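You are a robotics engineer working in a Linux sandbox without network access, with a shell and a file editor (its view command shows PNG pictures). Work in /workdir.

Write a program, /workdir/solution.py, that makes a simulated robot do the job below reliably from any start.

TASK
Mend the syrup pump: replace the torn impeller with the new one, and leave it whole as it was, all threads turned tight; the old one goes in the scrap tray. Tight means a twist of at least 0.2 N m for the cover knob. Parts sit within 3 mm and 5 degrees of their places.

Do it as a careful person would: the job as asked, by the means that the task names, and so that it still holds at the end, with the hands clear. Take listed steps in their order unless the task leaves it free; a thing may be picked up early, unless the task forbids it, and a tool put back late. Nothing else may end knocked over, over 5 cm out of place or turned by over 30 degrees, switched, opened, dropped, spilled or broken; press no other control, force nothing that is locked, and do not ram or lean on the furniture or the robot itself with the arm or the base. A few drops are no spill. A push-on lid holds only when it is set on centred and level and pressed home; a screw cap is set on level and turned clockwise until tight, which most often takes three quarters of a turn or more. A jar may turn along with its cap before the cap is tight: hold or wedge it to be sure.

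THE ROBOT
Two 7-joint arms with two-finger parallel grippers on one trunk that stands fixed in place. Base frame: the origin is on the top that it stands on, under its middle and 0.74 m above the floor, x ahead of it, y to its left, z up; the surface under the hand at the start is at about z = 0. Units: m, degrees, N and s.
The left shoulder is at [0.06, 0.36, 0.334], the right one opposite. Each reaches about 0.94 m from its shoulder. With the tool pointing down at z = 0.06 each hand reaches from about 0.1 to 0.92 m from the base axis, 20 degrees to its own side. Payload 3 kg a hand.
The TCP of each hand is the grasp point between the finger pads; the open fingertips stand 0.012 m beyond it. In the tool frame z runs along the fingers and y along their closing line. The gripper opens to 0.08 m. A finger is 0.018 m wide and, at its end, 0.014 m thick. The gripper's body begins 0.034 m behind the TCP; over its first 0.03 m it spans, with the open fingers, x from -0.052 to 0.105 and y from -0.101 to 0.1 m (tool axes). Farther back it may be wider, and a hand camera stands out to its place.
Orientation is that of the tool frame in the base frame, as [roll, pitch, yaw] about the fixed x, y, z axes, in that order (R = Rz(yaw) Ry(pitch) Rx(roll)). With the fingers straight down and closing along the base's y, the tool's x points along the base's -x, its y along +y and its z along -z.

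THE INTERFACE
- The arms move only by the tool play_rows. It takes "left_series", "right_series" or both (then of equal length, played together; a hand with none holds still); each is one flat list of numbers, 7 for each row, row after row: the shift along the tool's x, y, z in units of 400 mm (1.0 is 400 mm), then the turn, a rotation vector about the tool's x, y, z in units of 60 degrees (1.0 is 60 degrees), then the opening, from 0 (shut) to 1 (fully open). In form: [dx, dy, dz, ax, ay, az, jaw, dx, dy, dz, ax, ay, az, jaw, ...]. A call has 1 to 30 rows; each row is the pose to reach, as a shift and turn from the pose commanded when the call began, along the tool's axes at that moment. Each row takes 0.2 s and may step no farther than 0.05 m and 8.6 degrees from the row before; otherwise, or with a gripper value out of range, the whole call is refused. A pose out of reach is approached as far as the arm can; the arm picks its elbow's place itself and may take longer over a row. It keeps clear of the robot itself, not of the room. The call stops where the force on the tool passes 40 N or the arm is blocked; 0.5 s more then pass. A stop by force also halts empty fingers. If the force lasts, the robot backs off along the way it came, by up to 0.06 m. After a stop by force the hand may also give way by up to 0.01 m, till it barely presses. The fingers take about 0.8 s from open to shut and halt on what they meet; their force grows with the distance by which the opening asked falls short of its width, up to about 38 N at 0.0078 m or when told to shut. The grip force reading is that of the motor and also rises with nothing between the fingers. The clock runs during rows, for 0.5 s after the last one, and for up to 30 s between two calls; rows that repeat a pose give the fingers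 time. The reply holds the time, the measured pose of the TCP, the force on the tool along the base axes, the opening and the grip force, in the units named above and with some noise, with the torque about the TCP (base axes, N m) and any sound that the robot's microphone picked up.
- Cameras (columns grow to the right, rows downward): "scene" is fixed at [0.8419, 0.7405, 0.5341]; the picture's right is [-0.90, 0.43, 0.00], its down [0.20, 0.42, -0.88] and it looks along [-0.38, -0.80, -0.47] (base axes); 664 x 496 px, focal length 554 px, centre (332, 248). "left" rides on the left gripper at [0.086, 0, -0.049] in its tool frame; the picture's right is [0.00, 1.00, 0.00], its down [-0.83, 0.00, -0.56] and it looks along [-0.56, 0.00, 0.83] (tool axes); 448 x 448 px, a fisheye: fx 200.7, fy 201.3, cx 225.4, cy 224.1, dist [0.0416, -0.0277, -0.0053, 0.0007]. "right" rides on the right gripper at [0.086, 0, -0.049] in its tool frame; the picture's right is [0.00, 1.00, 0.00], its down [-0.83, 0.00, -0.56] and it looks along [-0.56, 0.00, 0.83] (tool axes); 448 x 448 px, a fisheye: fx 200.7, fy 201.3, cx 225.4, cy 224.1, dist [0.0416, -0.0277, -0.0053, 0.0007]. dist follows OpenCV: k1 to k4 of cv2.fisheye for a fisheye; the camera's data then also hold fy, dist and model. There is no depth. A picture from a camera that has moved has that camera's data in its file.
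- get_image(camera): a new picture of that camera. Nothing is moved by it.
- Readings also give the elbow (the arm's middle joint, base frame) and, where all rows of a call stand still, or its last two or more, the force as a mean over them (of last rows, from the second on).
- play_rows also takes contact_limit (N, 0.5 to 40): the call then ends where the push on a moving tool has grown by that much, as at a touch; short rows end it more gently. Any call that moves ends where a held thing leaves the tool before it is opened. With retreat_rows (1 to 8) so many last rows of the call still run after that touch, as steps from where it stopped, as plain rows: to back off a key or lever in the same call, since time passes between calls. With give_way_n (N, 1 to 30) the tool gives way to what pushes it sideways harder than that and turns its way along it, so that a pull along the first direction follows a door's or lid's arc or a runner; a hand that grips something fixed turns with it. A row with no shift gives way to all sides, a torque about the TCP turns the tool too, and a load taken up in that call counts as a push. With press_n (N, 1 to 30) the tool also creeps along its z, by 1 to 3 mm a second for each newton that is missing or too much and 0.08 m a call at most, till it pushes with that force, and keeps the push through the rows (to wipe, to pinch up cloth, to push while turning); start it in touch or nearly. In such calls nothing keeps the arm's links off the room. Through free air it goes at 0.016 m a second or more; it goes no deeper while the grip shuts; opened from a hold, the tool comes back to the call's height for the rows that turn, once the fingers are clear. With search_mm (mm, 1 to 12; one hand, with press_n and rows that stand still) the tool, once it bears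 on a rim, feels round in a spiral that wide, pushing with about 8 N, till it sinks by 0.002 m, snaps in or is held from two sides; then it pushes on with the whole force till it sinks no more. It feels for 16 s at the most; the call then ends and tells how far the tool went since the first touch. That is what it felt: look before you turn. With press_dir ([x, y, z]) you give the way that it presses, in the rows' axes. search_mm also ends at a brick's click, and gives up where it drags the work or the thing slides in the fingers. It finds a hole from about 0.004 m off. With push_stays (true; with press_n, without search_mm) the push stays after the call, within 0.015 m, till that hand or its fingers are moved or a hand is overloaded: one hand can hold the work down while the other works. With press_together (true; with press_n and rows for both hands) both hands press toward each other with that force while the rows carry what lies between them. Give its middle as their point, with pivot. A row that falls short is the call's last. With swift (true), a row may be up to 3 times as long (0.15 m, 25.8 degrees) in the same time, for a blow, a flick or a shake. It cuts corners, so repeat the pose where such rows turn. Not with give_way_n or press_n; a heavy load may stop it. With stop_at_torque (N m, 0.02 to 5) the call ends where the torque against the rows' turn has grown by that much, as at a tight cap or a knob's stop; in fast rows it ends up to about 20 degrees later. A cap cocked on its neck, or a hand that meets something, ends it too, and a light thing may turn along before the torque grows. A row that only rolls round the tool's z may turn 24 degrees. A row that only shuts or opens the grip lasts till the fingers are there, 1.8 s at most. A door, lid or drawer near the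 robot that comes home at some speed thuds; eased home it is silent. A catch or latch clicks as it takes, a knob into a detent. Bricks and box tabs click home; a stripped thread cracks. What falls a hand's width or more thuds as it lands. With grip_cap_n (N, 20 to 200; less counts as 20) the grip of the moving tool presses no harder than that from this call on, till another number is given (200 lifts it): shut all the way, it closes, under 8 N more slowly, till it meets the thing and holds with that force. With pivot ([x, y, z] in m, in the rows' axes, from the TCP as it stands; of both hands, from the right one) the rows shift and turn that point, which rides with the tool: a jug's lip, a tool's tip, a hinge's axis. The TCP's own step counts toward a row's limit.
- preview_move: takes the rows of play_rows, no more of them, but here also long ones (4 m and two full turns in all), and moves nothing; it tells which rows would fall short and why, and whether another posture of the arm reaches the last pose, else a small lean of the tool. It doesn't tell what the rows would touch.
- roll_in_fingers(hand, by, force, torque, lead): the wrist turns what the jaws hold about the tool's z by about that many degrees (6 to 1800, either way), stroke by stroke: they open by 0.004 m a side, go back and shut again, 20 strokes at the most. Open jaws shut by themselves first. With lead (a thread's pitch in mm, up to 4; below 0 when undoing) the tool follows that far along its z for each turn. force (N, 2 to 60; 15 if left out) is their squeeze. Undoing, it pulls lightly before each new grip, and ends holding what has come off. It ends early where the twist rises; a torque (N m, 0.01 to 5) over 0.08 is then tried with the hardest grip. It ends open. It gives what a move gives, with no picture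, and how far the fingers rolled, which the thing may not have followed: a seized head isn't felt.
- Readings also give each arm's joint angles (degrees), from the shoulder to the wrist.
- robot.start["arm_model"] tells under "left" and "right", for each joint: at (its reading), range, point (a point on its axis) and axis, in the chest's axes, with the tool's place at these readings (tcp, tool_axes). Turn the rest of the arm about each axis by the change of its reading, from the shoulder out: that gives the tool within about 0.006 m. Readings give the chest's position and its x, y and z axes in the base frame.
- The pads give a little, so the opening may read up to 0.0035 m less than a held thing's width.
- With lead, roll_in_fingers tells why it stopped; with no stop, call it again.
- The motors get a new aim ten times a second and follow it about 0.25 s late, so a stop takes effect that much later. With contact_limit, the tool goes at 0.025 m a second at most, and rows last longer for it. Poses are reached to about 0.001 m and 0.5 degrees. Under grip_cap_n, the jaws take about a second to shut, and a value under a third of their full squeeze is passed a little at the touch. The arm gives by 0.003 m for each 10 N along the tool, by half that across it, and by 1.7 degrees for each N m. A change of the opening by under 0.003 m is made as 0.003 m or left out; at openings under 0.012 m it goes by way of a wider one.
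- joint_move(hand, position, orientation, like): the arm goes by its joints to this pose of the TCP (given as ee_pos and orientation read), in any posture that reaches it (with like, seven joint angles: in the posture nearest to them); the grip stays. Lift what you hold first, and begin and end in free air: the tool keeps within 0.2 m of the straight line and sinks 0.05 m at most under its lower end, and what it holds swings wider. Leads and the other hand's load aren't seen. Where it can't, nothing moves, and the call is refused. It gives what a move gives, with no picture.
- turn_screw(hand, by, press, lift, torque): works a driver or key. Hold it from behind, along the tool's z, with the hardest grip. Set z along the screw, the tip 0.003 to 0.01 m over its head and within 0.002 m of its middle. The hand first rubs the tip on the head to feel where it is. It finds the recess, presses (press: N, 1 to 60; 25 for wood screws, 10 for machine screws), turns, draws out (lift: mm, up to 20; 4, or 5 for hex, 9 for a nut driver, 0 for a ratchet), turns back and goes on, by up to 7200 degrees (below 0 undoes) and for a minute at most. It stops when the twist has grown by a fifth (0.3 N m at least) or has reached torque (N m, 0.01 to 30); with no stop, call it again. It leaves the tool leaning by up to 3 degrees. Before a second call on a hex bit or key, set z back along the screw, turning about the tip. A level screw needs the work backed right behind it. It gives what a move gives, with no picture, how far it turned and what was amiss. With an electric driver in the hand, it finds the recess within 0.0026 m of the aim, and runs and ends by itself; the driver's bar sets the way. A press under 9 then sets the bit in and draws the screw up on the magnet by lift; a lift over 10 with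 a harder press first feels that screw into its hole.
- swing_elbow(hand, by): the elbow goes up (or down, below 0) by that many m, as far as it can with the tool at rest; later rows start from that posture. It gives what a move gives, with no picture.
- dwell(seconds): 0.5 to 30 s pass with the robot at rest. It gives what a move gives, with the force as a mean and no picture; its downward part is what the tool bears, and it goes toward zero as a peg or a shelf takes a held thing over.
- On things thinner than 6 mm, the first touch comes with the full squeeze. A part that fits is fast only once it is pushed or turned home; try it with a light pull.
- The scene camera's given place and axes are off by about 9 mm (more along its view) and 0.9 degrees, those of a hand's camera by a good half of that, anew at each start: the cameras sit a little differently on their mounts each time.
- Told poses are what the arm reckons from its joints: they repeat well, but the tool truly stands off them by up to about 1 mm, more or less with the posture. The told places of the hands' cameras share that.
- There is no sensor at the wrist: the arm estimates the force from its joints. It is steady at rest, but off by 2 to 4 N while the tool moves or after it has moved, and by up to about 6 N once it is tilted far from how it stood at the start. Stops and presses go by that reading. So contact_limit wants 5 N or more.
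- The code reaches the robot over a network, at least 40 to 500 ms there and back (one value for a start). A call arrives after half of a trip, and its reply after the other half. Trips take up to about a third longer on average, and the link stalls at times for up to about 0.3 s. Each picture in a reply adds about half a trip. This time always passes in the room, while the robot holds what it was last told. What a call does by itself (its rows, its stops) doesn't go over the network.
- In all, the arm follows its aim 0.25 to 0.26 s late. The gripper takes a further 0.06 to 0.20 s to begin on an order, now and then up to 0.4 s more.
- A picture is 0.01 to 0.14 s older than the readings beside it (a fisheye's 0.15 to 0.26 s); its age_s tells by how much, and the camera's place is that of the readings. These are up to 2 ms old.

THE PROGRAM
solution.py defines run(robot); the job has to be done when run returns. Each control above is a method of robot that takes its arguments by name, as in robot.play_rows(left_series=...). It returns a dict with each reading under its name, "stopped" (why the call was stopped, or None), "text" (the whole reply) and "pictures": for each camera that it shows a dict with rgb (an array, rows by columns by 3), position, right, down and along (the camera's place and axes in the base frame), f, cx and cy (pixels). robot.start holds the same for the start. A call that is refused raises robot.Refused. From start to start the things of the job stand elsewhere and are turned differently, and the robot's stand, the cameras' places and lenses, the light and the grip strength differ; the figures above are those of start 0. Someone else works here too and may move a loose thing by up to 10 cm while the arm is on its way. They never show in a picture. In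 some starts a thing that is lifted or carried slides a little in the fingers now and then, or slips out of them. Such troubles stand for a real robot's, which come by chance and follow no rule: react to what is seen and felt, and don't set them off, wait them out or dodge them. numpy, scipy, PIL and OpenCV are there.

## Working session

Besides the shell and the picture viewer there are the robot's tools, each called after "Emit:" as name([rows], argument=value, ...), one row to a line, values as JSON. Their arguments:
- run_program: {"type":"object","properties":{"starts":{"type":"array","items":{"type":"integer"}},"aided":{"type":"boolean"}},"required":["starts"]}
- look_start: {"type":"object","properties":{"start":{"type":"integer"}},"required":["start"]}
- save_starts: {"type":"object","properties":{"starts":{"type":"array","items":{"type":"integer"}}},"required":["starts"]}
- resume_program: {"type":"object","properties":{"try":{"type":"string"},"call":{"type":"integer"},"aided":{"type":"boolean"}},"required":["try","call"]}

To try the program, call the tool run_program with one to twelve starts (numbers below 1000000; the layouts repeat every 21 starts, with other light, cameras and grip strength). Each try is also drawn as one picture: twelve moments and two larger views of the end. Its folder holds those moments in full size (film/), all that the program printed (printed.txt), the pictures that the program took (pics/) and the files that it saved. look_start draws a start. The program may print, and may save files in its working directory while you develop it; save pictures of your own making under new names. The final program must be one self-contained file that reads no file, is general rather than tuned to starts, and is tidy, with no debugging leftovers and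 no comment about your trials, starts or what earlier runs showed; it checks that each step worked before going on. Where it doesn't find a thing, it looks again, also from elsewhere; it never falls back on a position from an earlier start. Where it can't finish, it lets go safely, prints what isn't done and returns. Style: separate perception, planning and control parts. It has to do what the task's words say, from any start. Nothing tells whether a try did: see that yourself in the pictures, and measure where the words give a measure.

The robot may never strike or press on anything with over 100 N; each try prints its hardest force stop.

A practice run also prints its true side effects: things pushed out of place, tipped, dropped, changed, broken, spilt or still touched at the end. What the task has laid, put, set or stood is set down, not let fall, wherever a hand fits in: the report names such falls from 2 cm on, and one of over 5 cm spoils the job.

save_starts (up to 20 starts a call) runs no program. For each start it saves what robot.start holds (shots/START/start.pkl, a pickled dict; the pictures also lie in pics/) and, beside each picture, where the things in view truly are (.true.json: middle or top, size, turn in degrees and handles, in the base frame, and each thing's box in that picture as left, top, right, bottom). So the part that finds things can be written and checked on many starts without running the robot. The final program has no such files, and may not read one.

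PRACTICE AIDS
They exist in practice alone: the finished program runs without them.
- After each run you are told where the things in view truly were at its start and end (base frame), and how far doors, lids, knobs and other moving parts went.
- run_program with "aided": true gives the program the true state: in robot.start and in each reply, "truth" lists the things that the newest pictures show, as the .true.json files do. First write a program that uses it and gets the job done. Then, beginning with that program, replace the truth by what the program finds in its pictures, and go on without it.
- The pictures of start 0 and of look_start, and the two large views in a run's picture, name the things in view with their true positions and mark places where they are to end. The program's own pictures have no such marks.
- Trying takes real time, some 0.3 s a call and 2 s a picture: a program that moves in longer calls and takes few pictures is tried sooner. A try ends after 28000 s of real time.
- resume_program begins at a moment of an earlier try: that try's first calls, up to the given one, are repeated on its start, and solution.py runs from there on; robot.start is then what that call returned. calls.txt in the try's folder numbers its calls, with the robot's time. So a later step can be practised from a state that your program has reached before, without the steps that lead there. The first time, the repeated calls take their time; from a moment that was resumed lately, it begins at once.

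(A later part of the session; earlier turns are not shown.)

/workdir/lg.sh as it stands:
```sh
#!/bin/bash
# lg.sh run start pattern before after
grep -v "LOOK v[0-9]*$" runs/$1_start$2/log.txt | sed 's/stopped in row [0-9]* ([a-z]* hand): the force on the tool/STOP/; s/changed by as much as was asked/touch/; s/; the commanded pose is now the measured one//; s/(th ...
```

Emit:
run_program(starts=[0,2,5,7,12,13], aided=true)

```text
start 0: the program ran to its end; ended at 216 s after 116 calls; force stops 0; side effects: pump knob is still touched; picture: runs/021_start0/film.png
truly, at the start (base frame, m): new impeller middle [0.418, 0.157, 0.026], turned 37.0 degrees; wear plate middle [0.525, 0.02, 0.096], turned 90.0 degrees; pump cover middle [0.525, 0.02, 0.113], turned 90.0 degrees; cover knob middle [0.525, -0.026, 0.124], turned 90.0 degrees; cover knob middle [0.525, 0.066, 0.124], turned 90.0 degrees; scrap tray top [0.535, 0.3, 0.012], turned 90.0 degrees; scrap tray middle [0.535, 0.3, 0.02], turned 90.0 degrees; stapler arm middle [0.34, 0.659, 0.201], turned to -0.0 degrees (shut 0.0, open 9.0); stapler middle [0.34, 0.66, 0.176], turned -100.0 degrees; tape dispenser middle [0.55, 0.65, 0.196], turned -90.0 degrees; syrup pump middle [0.525, 0.02, 0.062], turned 90.0 degrees; syrup pump board middle [0.535, 0.02, 0.008], turned 90.0 degrees; syrup pump leaflet middle [0.179, 0.063, 0.133], turned 90.0 degrees
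truly, at the end (base frame, m): new impeller middle [0.418, 0.157, 0.026], turned 37.0 degrees; wear plate middle [0.525, 0.02, 0.096], turned 90.0 degrees; pump cover middle [0.525, 0.02, 0.113], turned 90.0 degrees; cover knob middle [0.52, 0.013, 0.323], turned -178.0 degrees; cover knob middle [0.525, 0.066, 0.124], turned 90.0 degrees; scrap tray top [0.535, 0.3, 0.012], turned 90.0 degrees; syrup pump middle [0.525, 0.02, 0.062], turned 90.0 degrees; syrup pump board middle [0.535, 0.02, 0.008], turned 90.0 degrees; cheesecloth middle [0.27, -0.409, 0.028], its own corners [[0.286, -0.39, 0.009], [0.327, -0.301, 0.005], [0.294, -0.473, 0.03], [0.23, -0.557, 0.001]], 21% lying open; scrap tray middle [0.535, 0.3, 0.02], turned 90.0 degrees; syrup pump leaflet middle [0.179, 0.063, 0.133], turned 90.0 degrees
truly, parts that move: stapler arm turns from 0 (shut) to 9 (open) degrees: -0 at the start, -0 to -0 on the way, -0 at the end
DEV right knob topple
[159] Setback: dev.
[215] Stopped: row 3 steps farther than a row can; nothing moved.
[216] Stopped: row 3 steps farther than a row can; nothing moved.
[216] Not done: taking off the right knob, taking off the left knob, taking off the cover, taking off the wear plate, scrapping the torn impeller, fitting the new impeller, putting back the wear plate, putting back the cover, putting back the left knob, putting back the right knob.

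start 2: the program ran to its end; ended at 875 s after 446 calls; force stops 0; side effects: none; picture: runs/021_start2/film.png
truly, at the start (base frame, m): new impeller middle [0.409, 0.25, 0.026], turned 173.0 degrees; wear plate middle [0.525, 0.02, 0.096], turned 90.0 degrees; pump cover middle [0.525, 0.02, 0.113], turned 90.0 degrees; cover knob middle [0.525, -0.026, 0.124], turned 90.0 degrees; cover knob middle [0.525, 0.066, 0.124], turned 90.0 degrees; scrap tray top [0.535, 0.3, 0.012], turned 90.0 degrees; tape dispenser middle [0.55, 0.65, 0.196], turned -90.0 degrees; stapler arm middle [0.34, 0.659, 0.201], turned to -0.0 degrees (shut 0.0, open 9.0); stapler middle [0.34, 0.66, 0.176], turned -100.0 degrees; scrap tray middle [0.535, 0.3, 0.02], turned 90.0 degrees; syrup pump middle [0.525, 0.02, 0.062], turned 90.0 degrees; syrup pump board middle [0.535, 0.02, 0.008], turned 90.0 degrees
truly, at the end (base frame, m): new impeller middle [0.523, 0.02, 0.09], turned -148.0 degrees; wear plate middle [0.524, 0.021, 0.096], turned 89.0 degrees; pump cover middle [0.523, 0.02, 0.113], turned 90.0 degrees; cover knob middle [0.523, -0.026, 0.124], turned 165.0 degrees; cover knob middle [0.524, 0.066, 0.124], turned -65.0 degrees; torn impeller middle [0.534, 0.301, 0.03], turned 90.0 degrees; scrap tray top [0.535, 0.3, 0.012], turned 90.0 degrees; tape dispenser middle [0.55, 0.65, 0.196], turned -90.0 degrees; stapler arm middle [0.34, 0.659, 0.201], turned to -0.0 degrees (shut 0.0, open 9.0); stapler middle [0.34, 0.66, 0.176], turned -100.0 degrees; scrap tray middle [0.535, 0.3, 0.02], turned 90.0 degrees; cheesecloth middle [0.27, -0.409, 0.028], its own corners [[0.286, -0.39, 0.009], [0.327, -0.301, 0.005], [0.294, -0.473, 0.03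], [0.23, -0.557, 0.001]], 21% lying open
truly, parts that move: stapler arm turns from 0 (shut) to 9 (open) degrees: -0 at the start, -0 to -0 on the way, -0 at the end
DEV right knob topple
[166] Setback: dev.
DEV cover topple
[342] Setback: dev.
DEV wear plate topple
[399] Setback: dev.
DEV new impeller topple
[487] Setback: dev.
[875] The pump is mended.

start 5: the program ran to its end; ended at 459 s after 224 calls; force stops 3, the hardest at 56 N; side effects: none; picture: runs/021_start5/film.png
truly, at the start (base frame, m): new impeller middle [0.561, 0.172, 0.026], turned -45.0 degrees; wear plate middle [0.525, 0.02, 0.096], turned 90.0 degrees; pump cover middle [0.525, 0.02, 0.113], turned 90.0 degrees; cover knob middle [0.525, -0.026, 0.124], turned 90.0 degrees; cover knob middle [0.525, 0.066, 0.124], turned 90.0 degrees; scrap tray top [0.535, 0.3, 0.012], turned 90.0 degrees; syrup pump middle [0.525, 0.02, 0.062], turned 90.0 degrees; scrap tray middle [0.535, 0.3, 0.02], turned 90.0 degrees; syrup pump board middle [0.535, 0.02, 0.008], turned 90.0 degrees; tape dispenser middle [0.55, 0.65, 0.196], turned -90.0 degrees; syrup pump leaflet middle [0.205, 0.003, 0.133], turned 84.0 degrees; stapler middle [0.34, 0.66, 0.176], turned -100.0 degrees
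truly, at the end (base frame, m): new impeller middle [0.561, 0.172, 0.026], turned -45.0 degrees; wear plate middle [0.524, 0.02, 0.096], turned 90.0 degrees; pump cover middle [0.58, -0.099, 0.021], turned -147.0 degrees; cover knob middle [0.455, 0.16, 0.024], turned -34.0 degrees; cover knob middle [0.454, -0.141, 0.024], turned 145.0 degrees; torn impeller middle [0.525, 0.02, 0.09], turned 90.0 degrees; scrap tray top [0.535, 0.3, 0.012], turned 90.0 degrees; syrup pump middle [0.525, 0.02, 0.062], turned 90.0 degrees; syrup pump board middle [0.535, 0.02, 0.008], turned 90.0 degrees; cheesecloth middle [0.27, -0.409, 0.028], its own corners [[0.286, -0.391, 0.009], [0.327, -0.301, 0.005], [0.294, -0.474, 0.03], [0.23, -0.557, 0.001]], 21% lying open; syrup pump leaflet middle [0.205, 0.003, 0.133], turned 84.0 degrees; scrap tray middle [0.535, 0.3, 0.02], turned 90.0 degrees
truly, parts that move: stapler arm turns from 0 (shut) to 9 (open) degrees: -0 at the start, -0 to -0 on the way, -0 at the end
DEV right knob flip
[197] Setback: dev.
DEV cover flip
[435] Setback: the left hand could not reach its place.
[442] Setback: the right hand was stopped on its way.
[445] Setback: the right hand was stopped on its way.
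[449] Setback: the right hand was stopped on its way.
[452] Stopped: the cover could not be handled.
[459] Stopped: the cover slipped out of the fingers.
[459] Not done: taking off the cover, taking off the wear plate, scrapping the torn impeller, fitting the new impeller, putting back the wear plate, putting back the cover, putting back the left knob, putting back the right knob.

start 7: the program ran to its end; ended at 216 s after 113 calls; force stops 0; side effects: none; picture: runs/021_start7/film.png
truly, at the start (base frame, m): new impeller middle [0.371, -0.074, 0.026], turned 159.0 degrees; wear plate middle [0.475, -0.03, 0.096], turned 90.0 degrees; pump cover middle [0.475, -0.03, 0.113], turned 90.0 degrees; cover knob middle [0.475, -0.076, 0.124], turned 90.0 degrees; cover knob middle [0.475, 0.016, 0.124], turned 90.0 degrees; scrap tray top [0.485, 0.25, 0.012], turned 90.0 degrees; scrap tray middle [0.485, 0.25, 0.02], turned 90.0 degrees; tape dispenser middle [0.5, 0.6, 0.196], turned -90.0 degrees; stapler arm middle [0.29, 0.609, 0.201], turned to -0.0 degrees (shut 0.0, open 9.0); stapler middle [0.29, 0.61, 0.176], turned -100.0 degrees
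truly, at the end (base frame, m): new impeller middle [0.371, -0.074, 0.026], turned 159.0 degrees; wear plate middle [0.475, -0.03, 0.096], turned 90.0 degrees; pump cover middle [0.475, -0.03, 0.113], turned 90.0 degrees; cover knob middle [0.577, 0.062, 0.02], turned -139.0 degrees; cover knob middle [0.475, 0.016, 0.124], turned 90.0 degrees; scrap tray top [0.485, 0.25, 0.012], turned 90.0 degrees; tape dispenser middle [0.5, 0.6, 0.196], turned -90.0 degrees; stapler arm middle [0.29, 0.609, 0.201], turned to -0.0 degrees (shut 0.0, open 9.0); stapler middle [0.29, 0.61, 0.176], turned -100.0 degrees; scrap tray middle [0.485, 0.25, 0.02], turned 90.0 degrees; cheesecloth middle [0.22, -0.459, 0.028], its own corners [[0.236, -0.44, 0.009], [0.277, -0.351, 0.005], [0.244, -0.523, 0.03], [0.18, -0.607, 0.001]], 21% lying open
truly, parts that move: stapler arm turns from 0 (shut) to 9 (open) degrees: -0 at the start, -0 to -0 on the way, -0 at the end
DEV right knob flip
[188] Setback: the right knob slipped out of the fingers.
[195] Setback: the right hand could not reach its place.
[200] Setback: the right hand could not reach its place.
[204] Setback: the right hand could not reach its place.
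[207] Stopped: the right knob could not be handled.
[216] Not done: taking off the right knob, taking off the left knob, taking off the cover, taking off the wear plate, scrapping the torn impeller, fitting the new impeller, putting back the wear plate, putting back the cover, putting back the left knob, putting back the right knob.

start 12: the program ran to its end; ended at 279 s after 121 calls; force stops 0; side effects: pump knob is still touched; picture: runs/021_start12/film.png
truly, at the start (base frame, m): new impeller middle [0.617, 0.013, 0.026], turned 90.0 degrees; wear plate middle [0.525, -0.03, 0.096], turned 90.0 degrees; pump cover middle [0.525, -0.03, 0.113], turned 90.0 degrees; cover knob middle [0.525, -0.076, 0.124], turned 90.0 degrees; cover knob middle [0.525, 0.016, 0.124], turned 90.0 degrees; scrap tray top [0.535, 0.25, 0.012], turned 90.0 degrees; scrap tray middle [0.535, 0.25, 0.02], turned 90.0 degrees; syrup pump middle [0.525, -0.03, 0.062], turned 90.0 degrees; syrup pump leaflet middle [0.235, -0.055, 0.133], turned 93.0 degrees; syrup pump board middle [0.535, -0.03, 0.008], turned 90.0 degrees
truly, at the end (base frame, m): new impeller middle [0.617, 0.013, 0.026], turned 90.0 degrees; wear plate middle [0.525, -0.03, 0.096], turned 90.0 degrees; pump cover middle [0.525, -0.03, 0.113], turned 90.0 degrees; cover knob middle [0.52, 0.012, 0.319], turned -180.0 degrees; cover knob middle [0.525, 0.016, 0.124], turned 90.0 degrees; scrap tray top [0.535, 0.25, 0.012], turned 90.0 degrees; tape dispenser middle [0.55, 0.6, 0.196], turned -90.0 degrees; stapler arm middle [0.34, 0.609, 0.201], turned to -0.0 degrees (shut 0.0, open 9.0); stapler middle [0.34, 0.61, 0.176], turned -100.0 degrees; syrup pump middle [0.525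, -0.03, 0.062], turned 90.0 degrees; syrup pump board middle [0.535, -0.03, 0.008], turned 90.0 degrees; scrap tray middle [0.535, 0.25, 0.02], turned 90.0 degrees; syrup pump leaflet middle [0.235, -0.055, 0.133], turned 93.0 degrees; marker pen middle [0.1, 0.61, 0.169], turned -170.0 degrees
truly, parts that move: stapler arm turns from 0 (shut) to 9 (open) degrees: -0 at the start, -0 to -0 on the way, -0 at the end
DEV right knob flip
[225] Setback: dev.
[274] Stopped: row 12 steps farther than a row can; nothing moved.
[278] Stopped: row 12 steps farther than a row can; nothing moved.
[279] Not done: taking off the right knob, taking off the left knob, taking off the cover, taking off the wear plate, scrapping the torn impeller, fitting the new impeller, putting back the wear plate, putting back the cover, putting back the left knob, putting back the right knob.

start 13: the program ran to its end; ended at 281 s after 122 calls; force stops 0; side effects: pump knob is still touched; picture: runs/021_start13/film.png
truly, at the start (base frame, m): new impeller middle [0.391, 0.191, 0.026], turned -67.0 degrees; wear plate middle [0.525, 0.02, 0.096], turned 90.0 degrees; pump cover middle [0.525, 0.02, 0.113], turned 90.0 degrees; cover knob middle [0.525, -0.026, 0.124], turned 90.0 degrees; cover knob middle [0.525, 0.066, 0.124], turned 90.0 degrees; scrap tray top [0.535, 0.3, 0.012], turned 90.0 degrees; tape dispenser middle [0.55, 0.65, 0.196], turned -90.0 degrees; scrap tray middle [0.535, 0.3, 0.02], turned 90.0 degrees; stapler arm middle [0.34, 0.659, 0.201], turned to -0.0 degrees (shut 0.0, open 9.0); stapler middle [0.34, 0.66, 0.176], turned -100.0 degrees; syrup pump middle [0.525, 0.02, 0.062], turned 90.0 degrees; syrup pump board middle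 [0.535, 0.02, 0.008], turned 90.0 degrees
truly, at the end (base frame, m): new impeller middle [0.391, 0.191, 0.026], turned -67.0 degrees; wear plate middle [0.525, 0.02, 0.096], turned 90.0 degrees; pump cover middle [0.525, 0.02, 0.113], turned 90.0 degrees; cover knob middle [0.52, 0.012, 0.32], turned 180.0 degrees; cover knob middle [0.525, 0.066, 0.124], turned 90.0 degrees; scrap tray top [0.535, 0.3, 0.012], turned 90.0 degrees; syrup pump middle [0.525, 0.02, 0.062], turned 90.0 degrees; tape dispenser middle [0.55, 0.65, 0.196], turned -90.0 degrees; stapler arm middle [0.34, 0.659, 0.201], turned to -0.0 degrees (shut 0.0, open 9.0); stapler middle [0.34, 0.66, 0.176], turned -100.0 degrees; syrup pump board middle [0.535, 0.02, 0.008], turned 90.0 degrees; scrap tray middle [0.535, 0.3, 0.02], turned 90.0 degrees; syrup pump leaflet middle [0.189, 0.041, 0.133], turned 85.0 degrees
truly, parts that move: stapler arm turns from 0 (shut) to 9 (open) degrees: -0 at the start, -0 to -0 on the way, -0 at the end
DEV right knob flip
[225] Setback: dev.
[276] Stopped: row 12 steps farther than a row can; nothing moved.
[280] Stopped: row 12 steps farther than a row can; nothing moved.
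[281] Not done: taking off the right knob, taking off the left knob, taking off the cover, taking off the wear plate, scrapping the torn impeller, fitting the new impeller, putting back the wear plate, putting back the cover, putting back the left knob, putting back the right knob.
```

```bash
cd /workdir; ./lg.sh 021 12 "TURN_OVER" 6 12; echo; ./lg.sh 021 0 "TURN_OVER" 14 12; echo; ./lg.sh 021 7 "DEVDROP" 0 32
```

```text
find_near v013 right knob e0.77 c1.00 s1.00 (616.4 120.3 40.5 y-12.7 l179.7) ERR [0.4, 0.2, 0.5] yaw -0.7 tt 180 0.1s
#109 259.8 r  (616.8 120.2 77.3 y107.4 t-0.2) F [-0.3, 0.6, -0.6] w 0.056 0.0  
#110 262.7 r {'cl': 14} (616.6 120.0 37.1 y107.4 t-0.2) F [1.7, 0.7, 2.3] w 0.056 0.1  
#111 264.2 r {'cap': 200} (616.6 120.1 37.3 y107.4 t-0.2) F [1.7, 0.8, 2.2] w 0.0157 39.8  
#112 266.0 r  (616.4 120.9 51.2 y107.4 t-0.2) F [0.0, 2.2, 0.0] w 0.0157 39.7  
LAY_DOWN right right knob
TURN_OVER right right knob
#113 271.4 r  (520.0 -0.7 319.5 y90.1 t-90.1) F [-0.4, 0.1, -2.0] w 0.0157 40.1  
#114 LOOK v014 HELD right knob ERR [1.0, 0.1, 0.6] yaw 29.9 tt 90 tooltilt -90.1
find_in_hand v014 right knob e0.54 c1.00 s0.80 (519.9 -4.1 319.9 y0.2 l89.9) ERR [0.9, -0.1, 0.9] yaw -29.8 tt 90 0.4s change [-0.1  0.1 -0.2] lean 179.9
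#115 274.1 l  (459.9 420.0 329.6 y-0.1 t-0.2) F [1.0, -1.5, -0.4] w 0.0563 0.0  
PRINT Stopped: row 12 steps farther than a row can; nothing moved.
LAY_DOWN right right knob
TURN_OVER right right knob
#116 275.3 r  (520.0 -0.4 319.4 y90.0 t-90.0) F [-0.4, 0.1, -2.0] w 0.0157 40.0  
#117 LOOK v015 HELD right knob ERR [-0.1, 0.2, 0.8] yaw -30.0 tt 90 tooltilt -90.0
find_in_hand v015 right knob e0.54 c1.00 s0.79 (519.9 -3.8 319.7 y0.2 l89.8) ERR [-0.1, 0.2, 0.8] yaw -29.8 tt 90 0.5s change [ 0.1  0.  -0.1] lean 179.8
#118 278.0 l  (459.9 420.0 329.6 y-0.1 t-0.2) F [0.9, -1.6, -0.8] w 0.0563 0.1  
PRINT Stopped: row 12 steps farther than a row can; nothing moved.

FETCH right right knob
SEARCH right right knob
#89 166.0 r  (476.2 -267.2 224.6 y-39.7 t5.8) F [-1.3, 0.9, 0.4] w 0.08 0.1  
#90 167.2 r  (475.5 -270.4 230.4 y-52.9 t-0.1) F [0.6, 0.0, 0.7] w 0.08 0.0  
#92 171.0 r  (475.5 -270.7 230.6 y57.2 t0.1) F [-0.5, 0.8, 0.7] w 0.08 0.1  
#94 174.8 r  (475.8 -270.4 230.3 y167.3 t-0.3) F [-1.9, -0.2, -0.3] w 0.08 0.0  
find_lost v010 right knob e0.78 c1.00 s1.00 (478.1 -250.0 40.2 y16.0 l179.3) ERR [-0.1, -0.1, 0.2] yaw -0.0 tt 180 3.8s
#96 183.8 r  (478.1 -250.0 77.6 y76.1 t0.1) F [0.2, 1.7, 2.1] w 0.056 0.0  
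find_near v013 right knob e0.78 c1.00 s1.00 (477.5 -250.6 40.1 y16.2 l179.9) ERR [-0.6, -0.6, 0.1] yaw 0.2 tt 180 0.1s
#98 184.9 r  (477.6 -250.9 77.6 y76.1 t0.1) F [1.0, 1.9, 2.9] w 0.056 0.1  
#99 187.5 r {'cl': 14} (477.9 -250.5 37.9 y76.1 t0.1) F [-0.5, 0.2, 1.6] w 0.056 0.1  
#100 188.8 r {'cap': 200} (477.9 -250.5 37.9 y76.1 t0.1) F [-0.3, 0.0, 1.4] w 0.0159 38.4  
#101 190.4 r  (477.5 -250.7 51.7 y76.1 t0.1) F [-0.6, 1.5, 0.8] w 0.0159 37.9  
LAY_DOWN right right knob
TURN_OVER right right knob
#102 195.3 r  (517.7 -16.3 312.3 y89.2 t-84.0) F [0.6, -2.2, -1.7] w 0.0159 38.3  
#103 196.3 r  (520.9 -0.4 321.0 y90.0 t-90.0) F [-0.4, -2.7, -1.9] w 0.0159 38.0  
#104 LOOK v014 HELD right knob ERR [-0.1, 0.4, -0.1] yaw 30.0 tt 90 tooltilt -90.0
find_in_hand v014 right knob e0.61 c1.00 s0.86 (521.0 -0.5 320.4 y-5.0 l81.4) ERR [-0.0, 2.3, 1.8] yaw 25.0 tt 90 0.4s change [ 0.4 -0.1  2.1] lean 171.4
#105 201.7 l  (521.7 72.9 354.7 y-75.9 t-73.5 r-58) F [-4.6, 3.4, -1.1] w 0.056 0.2  
#106 202.9 l  (521.1 73.4 331.7 y-75.9 t-73.5 r-58) F [-3.5, 3.7, -0.1] w 0.056 0.0  
#107 205.4 l {'cl': 14} (520.9 33.0 325.5 y-75.7 t-73.3 r-58) F [-4.1, 3.4, 0.3] w 0.056 0.1  
#108 206.6 l {'cap': 200} (521.4 33.4 324.6 y-75.5 t-73.2 r-58) F [-2.0, 3.5, 0.3] w 0.0261 38.0  
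#109 207.7 r  (520.2 -0.4 320.4 y90.1 t-90.0) F [-0.6, -3.0, -1.3] w 0.0317 0.1  
#110 208.9 r  (519.9 -40.5 320.3 y90.1 t-90.0) F [-1.5, -2.3, -0.2] w 0.0317 0.0  
#111 213.8 r  (459.7 -420.4 354.1 y-0.0 t0.1) F [-0.1, 0.7, 0.6] w 0.0317 0.1  
#112 215.0 r  (459.9 -420.5 330.7 y0.0 t0.0) F [-2.4, 0.5, 1.9] w 0.0317 0.1  

DEVDROP right knob True
#83 164.4 r  (520.2 -0.1 320.0 y90.0 t-90.0) F [-0.9, 0.2, -1.9] w 0.0258 36.9  
#84 169.4 l  (520.5 68.9 333.2 y-90.0 t-90.0) F [0.1, -3.6, -1.5] w 0.056 0.1  
#85 170.4 l  (519.8 69.9 319.7 y-89.9 t-90.0) F [0.7, -2.2, -0.1] w 0.056 0.0  
#86 173.1 l {'cl': 14} (520.4 29.3 319.8 y-90.0 t-90.0) F [2.2, -2.9, 0.0] w 0.056 0.1  
#87 174.5 l {'cap': 200} (520.1 29.3 319.7 y-90.0 t-90.0) F [-0.1, -1.9, 0.0] w 0.0154 36.9  
#88 175.7 r  (520.2 0.3 319.9 y89.9 t-90.0) F [-0.9, 1.5, -2.0] w 0.0418 0.0  
#89 176.9 r  (519.6 -39.9 319.7 y89.9 t-90.0) F [0.3, 2.0, -1.5] w 0.0418 0.1  
#90 181.9 r  (460.4 -420.2 350.5 y0.1 t-0.1) F [-0.3, 1.8, 1.4] w 0.0418 0.0  
#91 183.2 r  (460.3 -420.4 330.6 y0.1 t-0.2) F [-0.6, 1.4, -0.5] w 0.0418 0.1  
#92 187.5 l  (565.5 120.1 117.8 y-69.9 t-0.1) F [0.7, -0.3, 2.2] w 0.0 29.2 stopped in row 19 (left hand): the held thing left the tool heard: thud
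PRINT Setback: the right knob slipped out of the fingers.
BACK_OFF right right knob
#93 188.5 r  (460.2 -420.3 330.6 y0.1 t-0.2) F [-0.8, 1.4, -0.5] w 0.056 0.1  
#94 190.1 r  (460.2 -419.9 361.2 y0.1 t-0.2) F [0.0, 1.1, -3.2] w 0.056 0.0  
FETCH right right knob
SEARCH right right knob
#95 193.4 r  (536.7 -24.7 264.7 y-15.7 t-0.1) F [-0.7, -1.4, -0.6] w 0.08 0.0  right hand out of reach, approached as far as the arm can: row 13 (row 13: the arm would meet the other arm; sh
#96 194.2 r  (536.7 -25.1 265.0 y-15.6 t-0.2) F [-0.5, -1.3, -0.7] w 0.08 0.1  right hand out of reach, approached as far as the arm can: row 1 (row 1: the arm would meet the other arm; shor
#97 195.0 r  (536.7 -25.2 265.0 y-15.6 t-0.2) F [-0.8, -1.2, -0.6] w 0.08 0.2  right hand out of reach, approached as far as the arm can: row 1 (row 1: the arm would meet the other arm; shor
PRINT Setback: the right hand could not reach its place.
BACK_OFF right right knob
#98 195.8 r  (536.7 -25.2 265.0 y-15.6 t-0.2) F [-0.8, -1.0, -0.6] w 0.08 0.0  
#99 197.2 r  (537.5 -26.2 295.6 y-15.6 t-0.2) F [0.2, 0.7, -3.4] w 0.08 0.1  
FETCH right right knob
SEARCH right right knob
#100 198.1 r  (537.8 -24.7 294.3 y-15.6 t-0.2) F [0.5, 0.3, -2.3] w 0.08 0.0  right hand out of reach, approached as far as the arm can: row 1 (row 1: the arm would meet the other arm; short
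#101 198.9 r  (537.7 -24.8 294.4 y-15.6 t-0.2) F [0.7, 0.3, -2.4] w 0.08 0.1  right hand out of reach, approached as far as the arm can: row 1 (row 1: the arm would meet the other arm; short
#102 199.7 r  (537.7 -24.8 294.4 y-15.6 t-0.2) F [0.6, 0.1, -2.4] w 0.08 0.0  right hand out of reach, approached as far as the arm can: row 1 (row 1: the arm would meet the other arm; short
PRINT Setback: the right hand could not reach its place.
BACK_OFF right right knob
#103 200.6 r  (537.7 -24.8 294.4 y-15.6 t-0.2) F [0.6, 0.4, -2.3] w 0.08 0.0  
#104 202.0 r  (537.5 -24.8 324.7 y-15.6 t-0.2) F [-0.1, 1.4, -2.6] w 0.08 0.1  
```

```bash
cd /workdir; ./lg.sh 021 5 "TURN_OVER" 12 22; echo ; ./lg.sh 021 5 "DEVDROP cover" 0 45
```

```text
#103 207.6 r  (614.8 120.2 230.0 y85.9 t-0.1) F [1.7, -0.2, -1.2] w 0.0801 0.0  
#105 211.6 r  (614.6 120.1 230.2 y196.1 t-0.1) F [2.5, 0.4, -0.5] w 0.0801 0.0  
find_lost v010 right knob e0.76 c1.00 s1.00 (615.4 168.6 39.9 y-3.1 l179.5) ERR [0.4, -0.2, -0.1] yaw 1.9 tt 180 10.9s
preview every row is in reach
#108 226.3 r  (615.4 169.2 76.8 y176.9 t0.0) F [1.7, 1.4, -1.4] w 0.0559 0.0  
find_near v013 right knob e0.74 c1.00 s1.00 (615.7 168.5 39.9 y-6.1 l179.5) ERR [0.6, -0.5, -0.1] yaw -1.1 tt 180 0.1s
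preview every row is in reach
#111 227.8 r  (615.4 168.8 76.5 y173.8 t0.1) F [3.0, -0.1, -1.1] w 0.0559 0.1  
#112 230.4 r {'cl': 14} (615.9 168.8 37.1 y173.8 t0.1) F [1.2, -0.7, -0.2] w 0.0559 0.0  
#113 231.6 r {'cap': 200} (615.9 168.9 37.2 y173.8 t0.1) F [1.5, -0.9, -0.7] w 0.0153 48.6  
#114 233.2 r  (615.1 168.6 51.2 y173.8 t0.1) F [2.4, -0.1, -1.5] w 0.0153 48.7  
LAY_DOWN right right knob
TURN_OVER right right knob
#115 238.2 r  (536.3 29.9 295.7 y105.0 t-74.2) F [1.8, 3.5, 1.3] w 0.0153 48.6  
#116 239.6 r  (519.8 -0.4 320.3 y90.2 t-89.7) F [4.4, 3.9, 1.8] w 0.0153 48.4  
#117 LOOK v014 HELD right knob ERR [-0.2, -0.1, 0.6] yaw 15.7 tt 90 tooltilt -89.7
find_in_hand v014 right knob e0.56 c1.00 s0.77 (519.8 -3.5 320.2 y1.7 l89.9) ERR [-0.2, -0.5, 0.2] yaw -29.3 tt 90 0.4s change [ 0.3 -0.  -0.5] lean 179.5
#118 245.2 l  (519.7 70.9 334.4 y-90.1 t-90.2 r4) F [0.2, -3.4, 3.7] w 0.0556 0.0  
#119 246.2 l  (519.9 70.6 320.8 y-90.1 t-90.2 r4) F [-0.6, -2.1, 3.1] w 0.0556 0.0  
#120 248.8 l {'cl': 14} (520.0 30.4 321.0 y-90.1 t-90.1 r4) F [-0.3, -2.8, 3.6] w 0.0556 0.1  
#121 250.0 l {'cap': 200} (519.9 30.5 320.8 y-90.1 t-90.1 r4) F [-0.9, -2.6, 3.8] w 0.0262 48.7  
#122 251.3 r  (519.9 -0.2 320.1 y90.2 t-89.7) F [2.9, 4.1, 2.0] w 0.0313 0.1  
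#123 252.5 r  (520.4 -40.4 320.4 y90.2 t-89.7) F [2.6, 3.3, 0.9] w 0.0313 0.0  
#124 257.5 r  (460.6 -419.8 351.0 y0.1 t0.0) F [2.0, 2.0, -0.7] w 0.0313 0.2  
#125 258.7 r  (460.2 -419.9 330.2 y0.1 t0.0) F [1.7, 0.4, -1.6] w 0.0313 0.2  
LAY_DOWN left right knob
#126 263.8 l  (456.0 158.1 87.3 y-60.5 t-0.3) F [1.2, -1.8, 0.4] w 0.0262 48.7  
#127 265.1 l  (455.9 158.2 62.0 y-60.5 t-0.3) F [0.8, -1.4, 0.8] w 0.0262 49.3  
#128 LOOK v015 HELD right knob ERR [0.6, 0.6, -1.0] yaw 3.6 tt 0 tooltilt -0.3
find_in_hand v015 right knob e0.80 c1.00 s0.88 (455.6 158.8 28.4 y116.8 l0.1) ERR [0.6, 0.8, -0.6] yaw 0.8 tt 0 0.4s change [ 0.1  0.1 -0.4] lean 0.3
#129 266.7 l  (455.9 157.8 53.8 y-60.5 t-0.3) F [0.6, -1.8, 1.1] w 0.0262 49.5  
#130 269.0 l {'cl': 9} (455.9 159.2 41.7 y-60.5 t-0.3) F [1.1, -1.7, 1.3] w 0.0262 49.4 STOP touch; the commanded pose now lies on the row's line, as far along as the tool got 
#131 270.0 l  (455.9 159.2 41.6 y-60.5 t-0.3) F [0.9, -1.7, 1.4] w 0.0422 0.2  
#132 271.2 l  (455.9 159.2 81.1 y-60.4 t-0.3) F [1.0, -0.8, 0.8] w 0.0422 0.0  
#133 274.6 l  (459.9 420.2 330.5 y-0.0 t-0.1) F [0.6, 0.1, 0.9] w 0.0422 0.1  

DEVDROP cover True
#198 406.6 r  (519.9 -0.0 319.2 y90.0 t-90.0) F [1.8, 3.4, -3.3] w 0.0318 48.4  
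#199 411.6 l  (519.4 65.1 403.4 y-90.1 t-90.0) F [0.4, -1.7, 3.1] w 0.0741 0.0  
#200 413.7 l  (519.2 65.1 319.2 y-90.1 t-90.0) F [0.5, -1.0, 2.0] w 0.0741 0.1  
#201 416.3 l {'cl': 14} (519.2 25.9 319.4 y-90.1 t-90.0) F [-0.5, -2.6, 2.8] w 0.0741 0.2  
#202 417.8 l {'cap': 200} (519.5 25.5 319.3 y-90.0 t-90.0) F [1.9, -1.7, 3.3] w 0.0576 48.4  
#203 418.8 r  (520.7 0.3 319.8 y90.1 t-90.0) F [2.3, 5.0, 0.4] w 0.0478 0.0  
#204 420.0 r  (519.8 -39.4 320.3 y90.0 t-90.0) F [2.9, 2.8, 0.8] w 0.0478 0.1  
#205 425.0 r  (460.2 -420.1 403.7 y0.1 t0.0) F [2.0, 0.6, -1.1] w 0.0478 0.1  
#206 427.0 r  (460.7 -419.8 329.7 y0.2 t-0.1) F [1.5, 1.3, -2.3] w 0.0478 0.0  
#207 432.0 l  (532.2 -44.4 241.8 y-46.3 t-46.3) F [-0.6, -0.5, 0.3] w 0.0576 49.3  left hand out of reach, approached as far as the arm can: row 9 (row 9: joint 1, 6 at its end (1 is at the 
#208 432.8 l  (531.5 -44.2 240.4 y-46.4 t-46.3) F [0.9, -1.2, 0.5] w 0.0576 49.1  left hand out of reach, approached as far as the arm can: row 1 (row 1: joint 1, 6 at its end (1 is at the s
#209 433.6 l  (532.4 -43.7 240.2 y-46.0 t-45.9) F [-0.6, -2.1, 0.9] w 0.0576 49.0  left hand out of reach, approached as far as the arm can: row 1 (row 1: joint 1, 6 at its end (1 is at the 
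#210 434.7 l  (531.3 -42.8 239.5 y-45.9 t-45.6) F [0.1, -0.7, 1.9] w 0.0576 49.1  left hand out of reach, approached as far as the arm can: row 1 (row 1: joint 1, 6 at its end (1 is at the s
PRINT Setback: the left hand could not reach its place.
BACK_OFF right cover
#211 435.7 r  (460.6 -419.6 329.9 y0.2 t-0.1) F [3.0, 1.2, 0.0] w 0.0558 0.1  
#212 437.1 r  (460.4 -419.9 359.9 y0.2 t-0.1) F [1.5, 0.7, -1.2] w 0.0558 0.2  
FETCH right cover
SEARCH right cover
#213 441.6 r  (525.8 -104.9 253.8 y-27.2 t1.7) F [0.1, -1.5, -1.4] w 0.0797 0.0 STOP passed its limit at 56 N  right hand out of reach, approached as far as the arm can: row 12 (row 12: the 
PRINT Setback: the right hand was stopped on its way.
BACK_OFF right cover
#214 442.4 r  (526.1 -104.2 253.8 y-27.2 t1.1) F [1.9, 1.6, -1.8] w 0.0797 0.1  
#215 443.8 r  (526.1 -104.2 284.5 y-27.2 t1.1) F [2.6, 0.0, -1.6] w 0.0797 0.0  
FETCH right cover
SEARCH right cover
#216 445.2 r  (533.4 -74.5 261.5 y-30.8 t0.6 r3) F [2.5, -2.7, 0.0] w 0.0797 0.1 STOP passed its limit at 56 N  (hand on the other arm) right hand out of reach, approached as far as the arm 
PRINT Setback: the right hand was stopped on its way.
BACK_OFF right cover
#217 446.0 r  (532.6 -72.5 260.3 y-30.2 t0.1) F [0.4, -0.5, -2.1] w 0.0797 0.0  
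#218 447.4 r  (532.7 -71.7 290.1 y-30.2 t0.1) F [2.4, 1.4, -0.5] w 0.0797 0.0  
FETCH right cover
SEARCH right cover
#219 449.3 r  (534.3 -52.8 253.5 y-31.8 t0.9) F [-0.1, 0.5, -1.3] w 0.0797 0.0 STOP passed its limit at 54 N  (hand on the other arm) 
PRINT Setback: the right hand was stopped on its way.
BACK_OFF right cover
#220 450.4 r  (534.3 -52.8 253.6 y-31.8 t0.8) F [-1.0, -1.3, -0.9] w 0.0797 0.1  
#221 451.8 r  (534.0 -52.6 283.4 y-31.8 t0.8) F [2.0, 1.1, -1.0] w 0.0797 0.1  
PRINT Stopped: the cover could not be handled.
#222 454.8 r  (459.5 -419.5 331.5 y-0.1 t-0.3) F [1.8, 1.3, -2.5] w 0.0797 0.1  
LAY_DOWN left cover
TURN_OVER left cover
#223 457.9 l  (528.0 22.1 284.2 y-80.6 t-85.6) F [-0.6, -2.4, 3.0] w 0.0 36.1 stopped in row 9 (left hand): the arm was blocked (forearm on something outside) 
#224 458.9 r  (460.1 -420.1 330.3 y-0.1 t-0.2) F [0.4, 1.7, -0.9] w 0.0797 0.0  
PRINT Stopped: the cover slipped out of the fingers.
```

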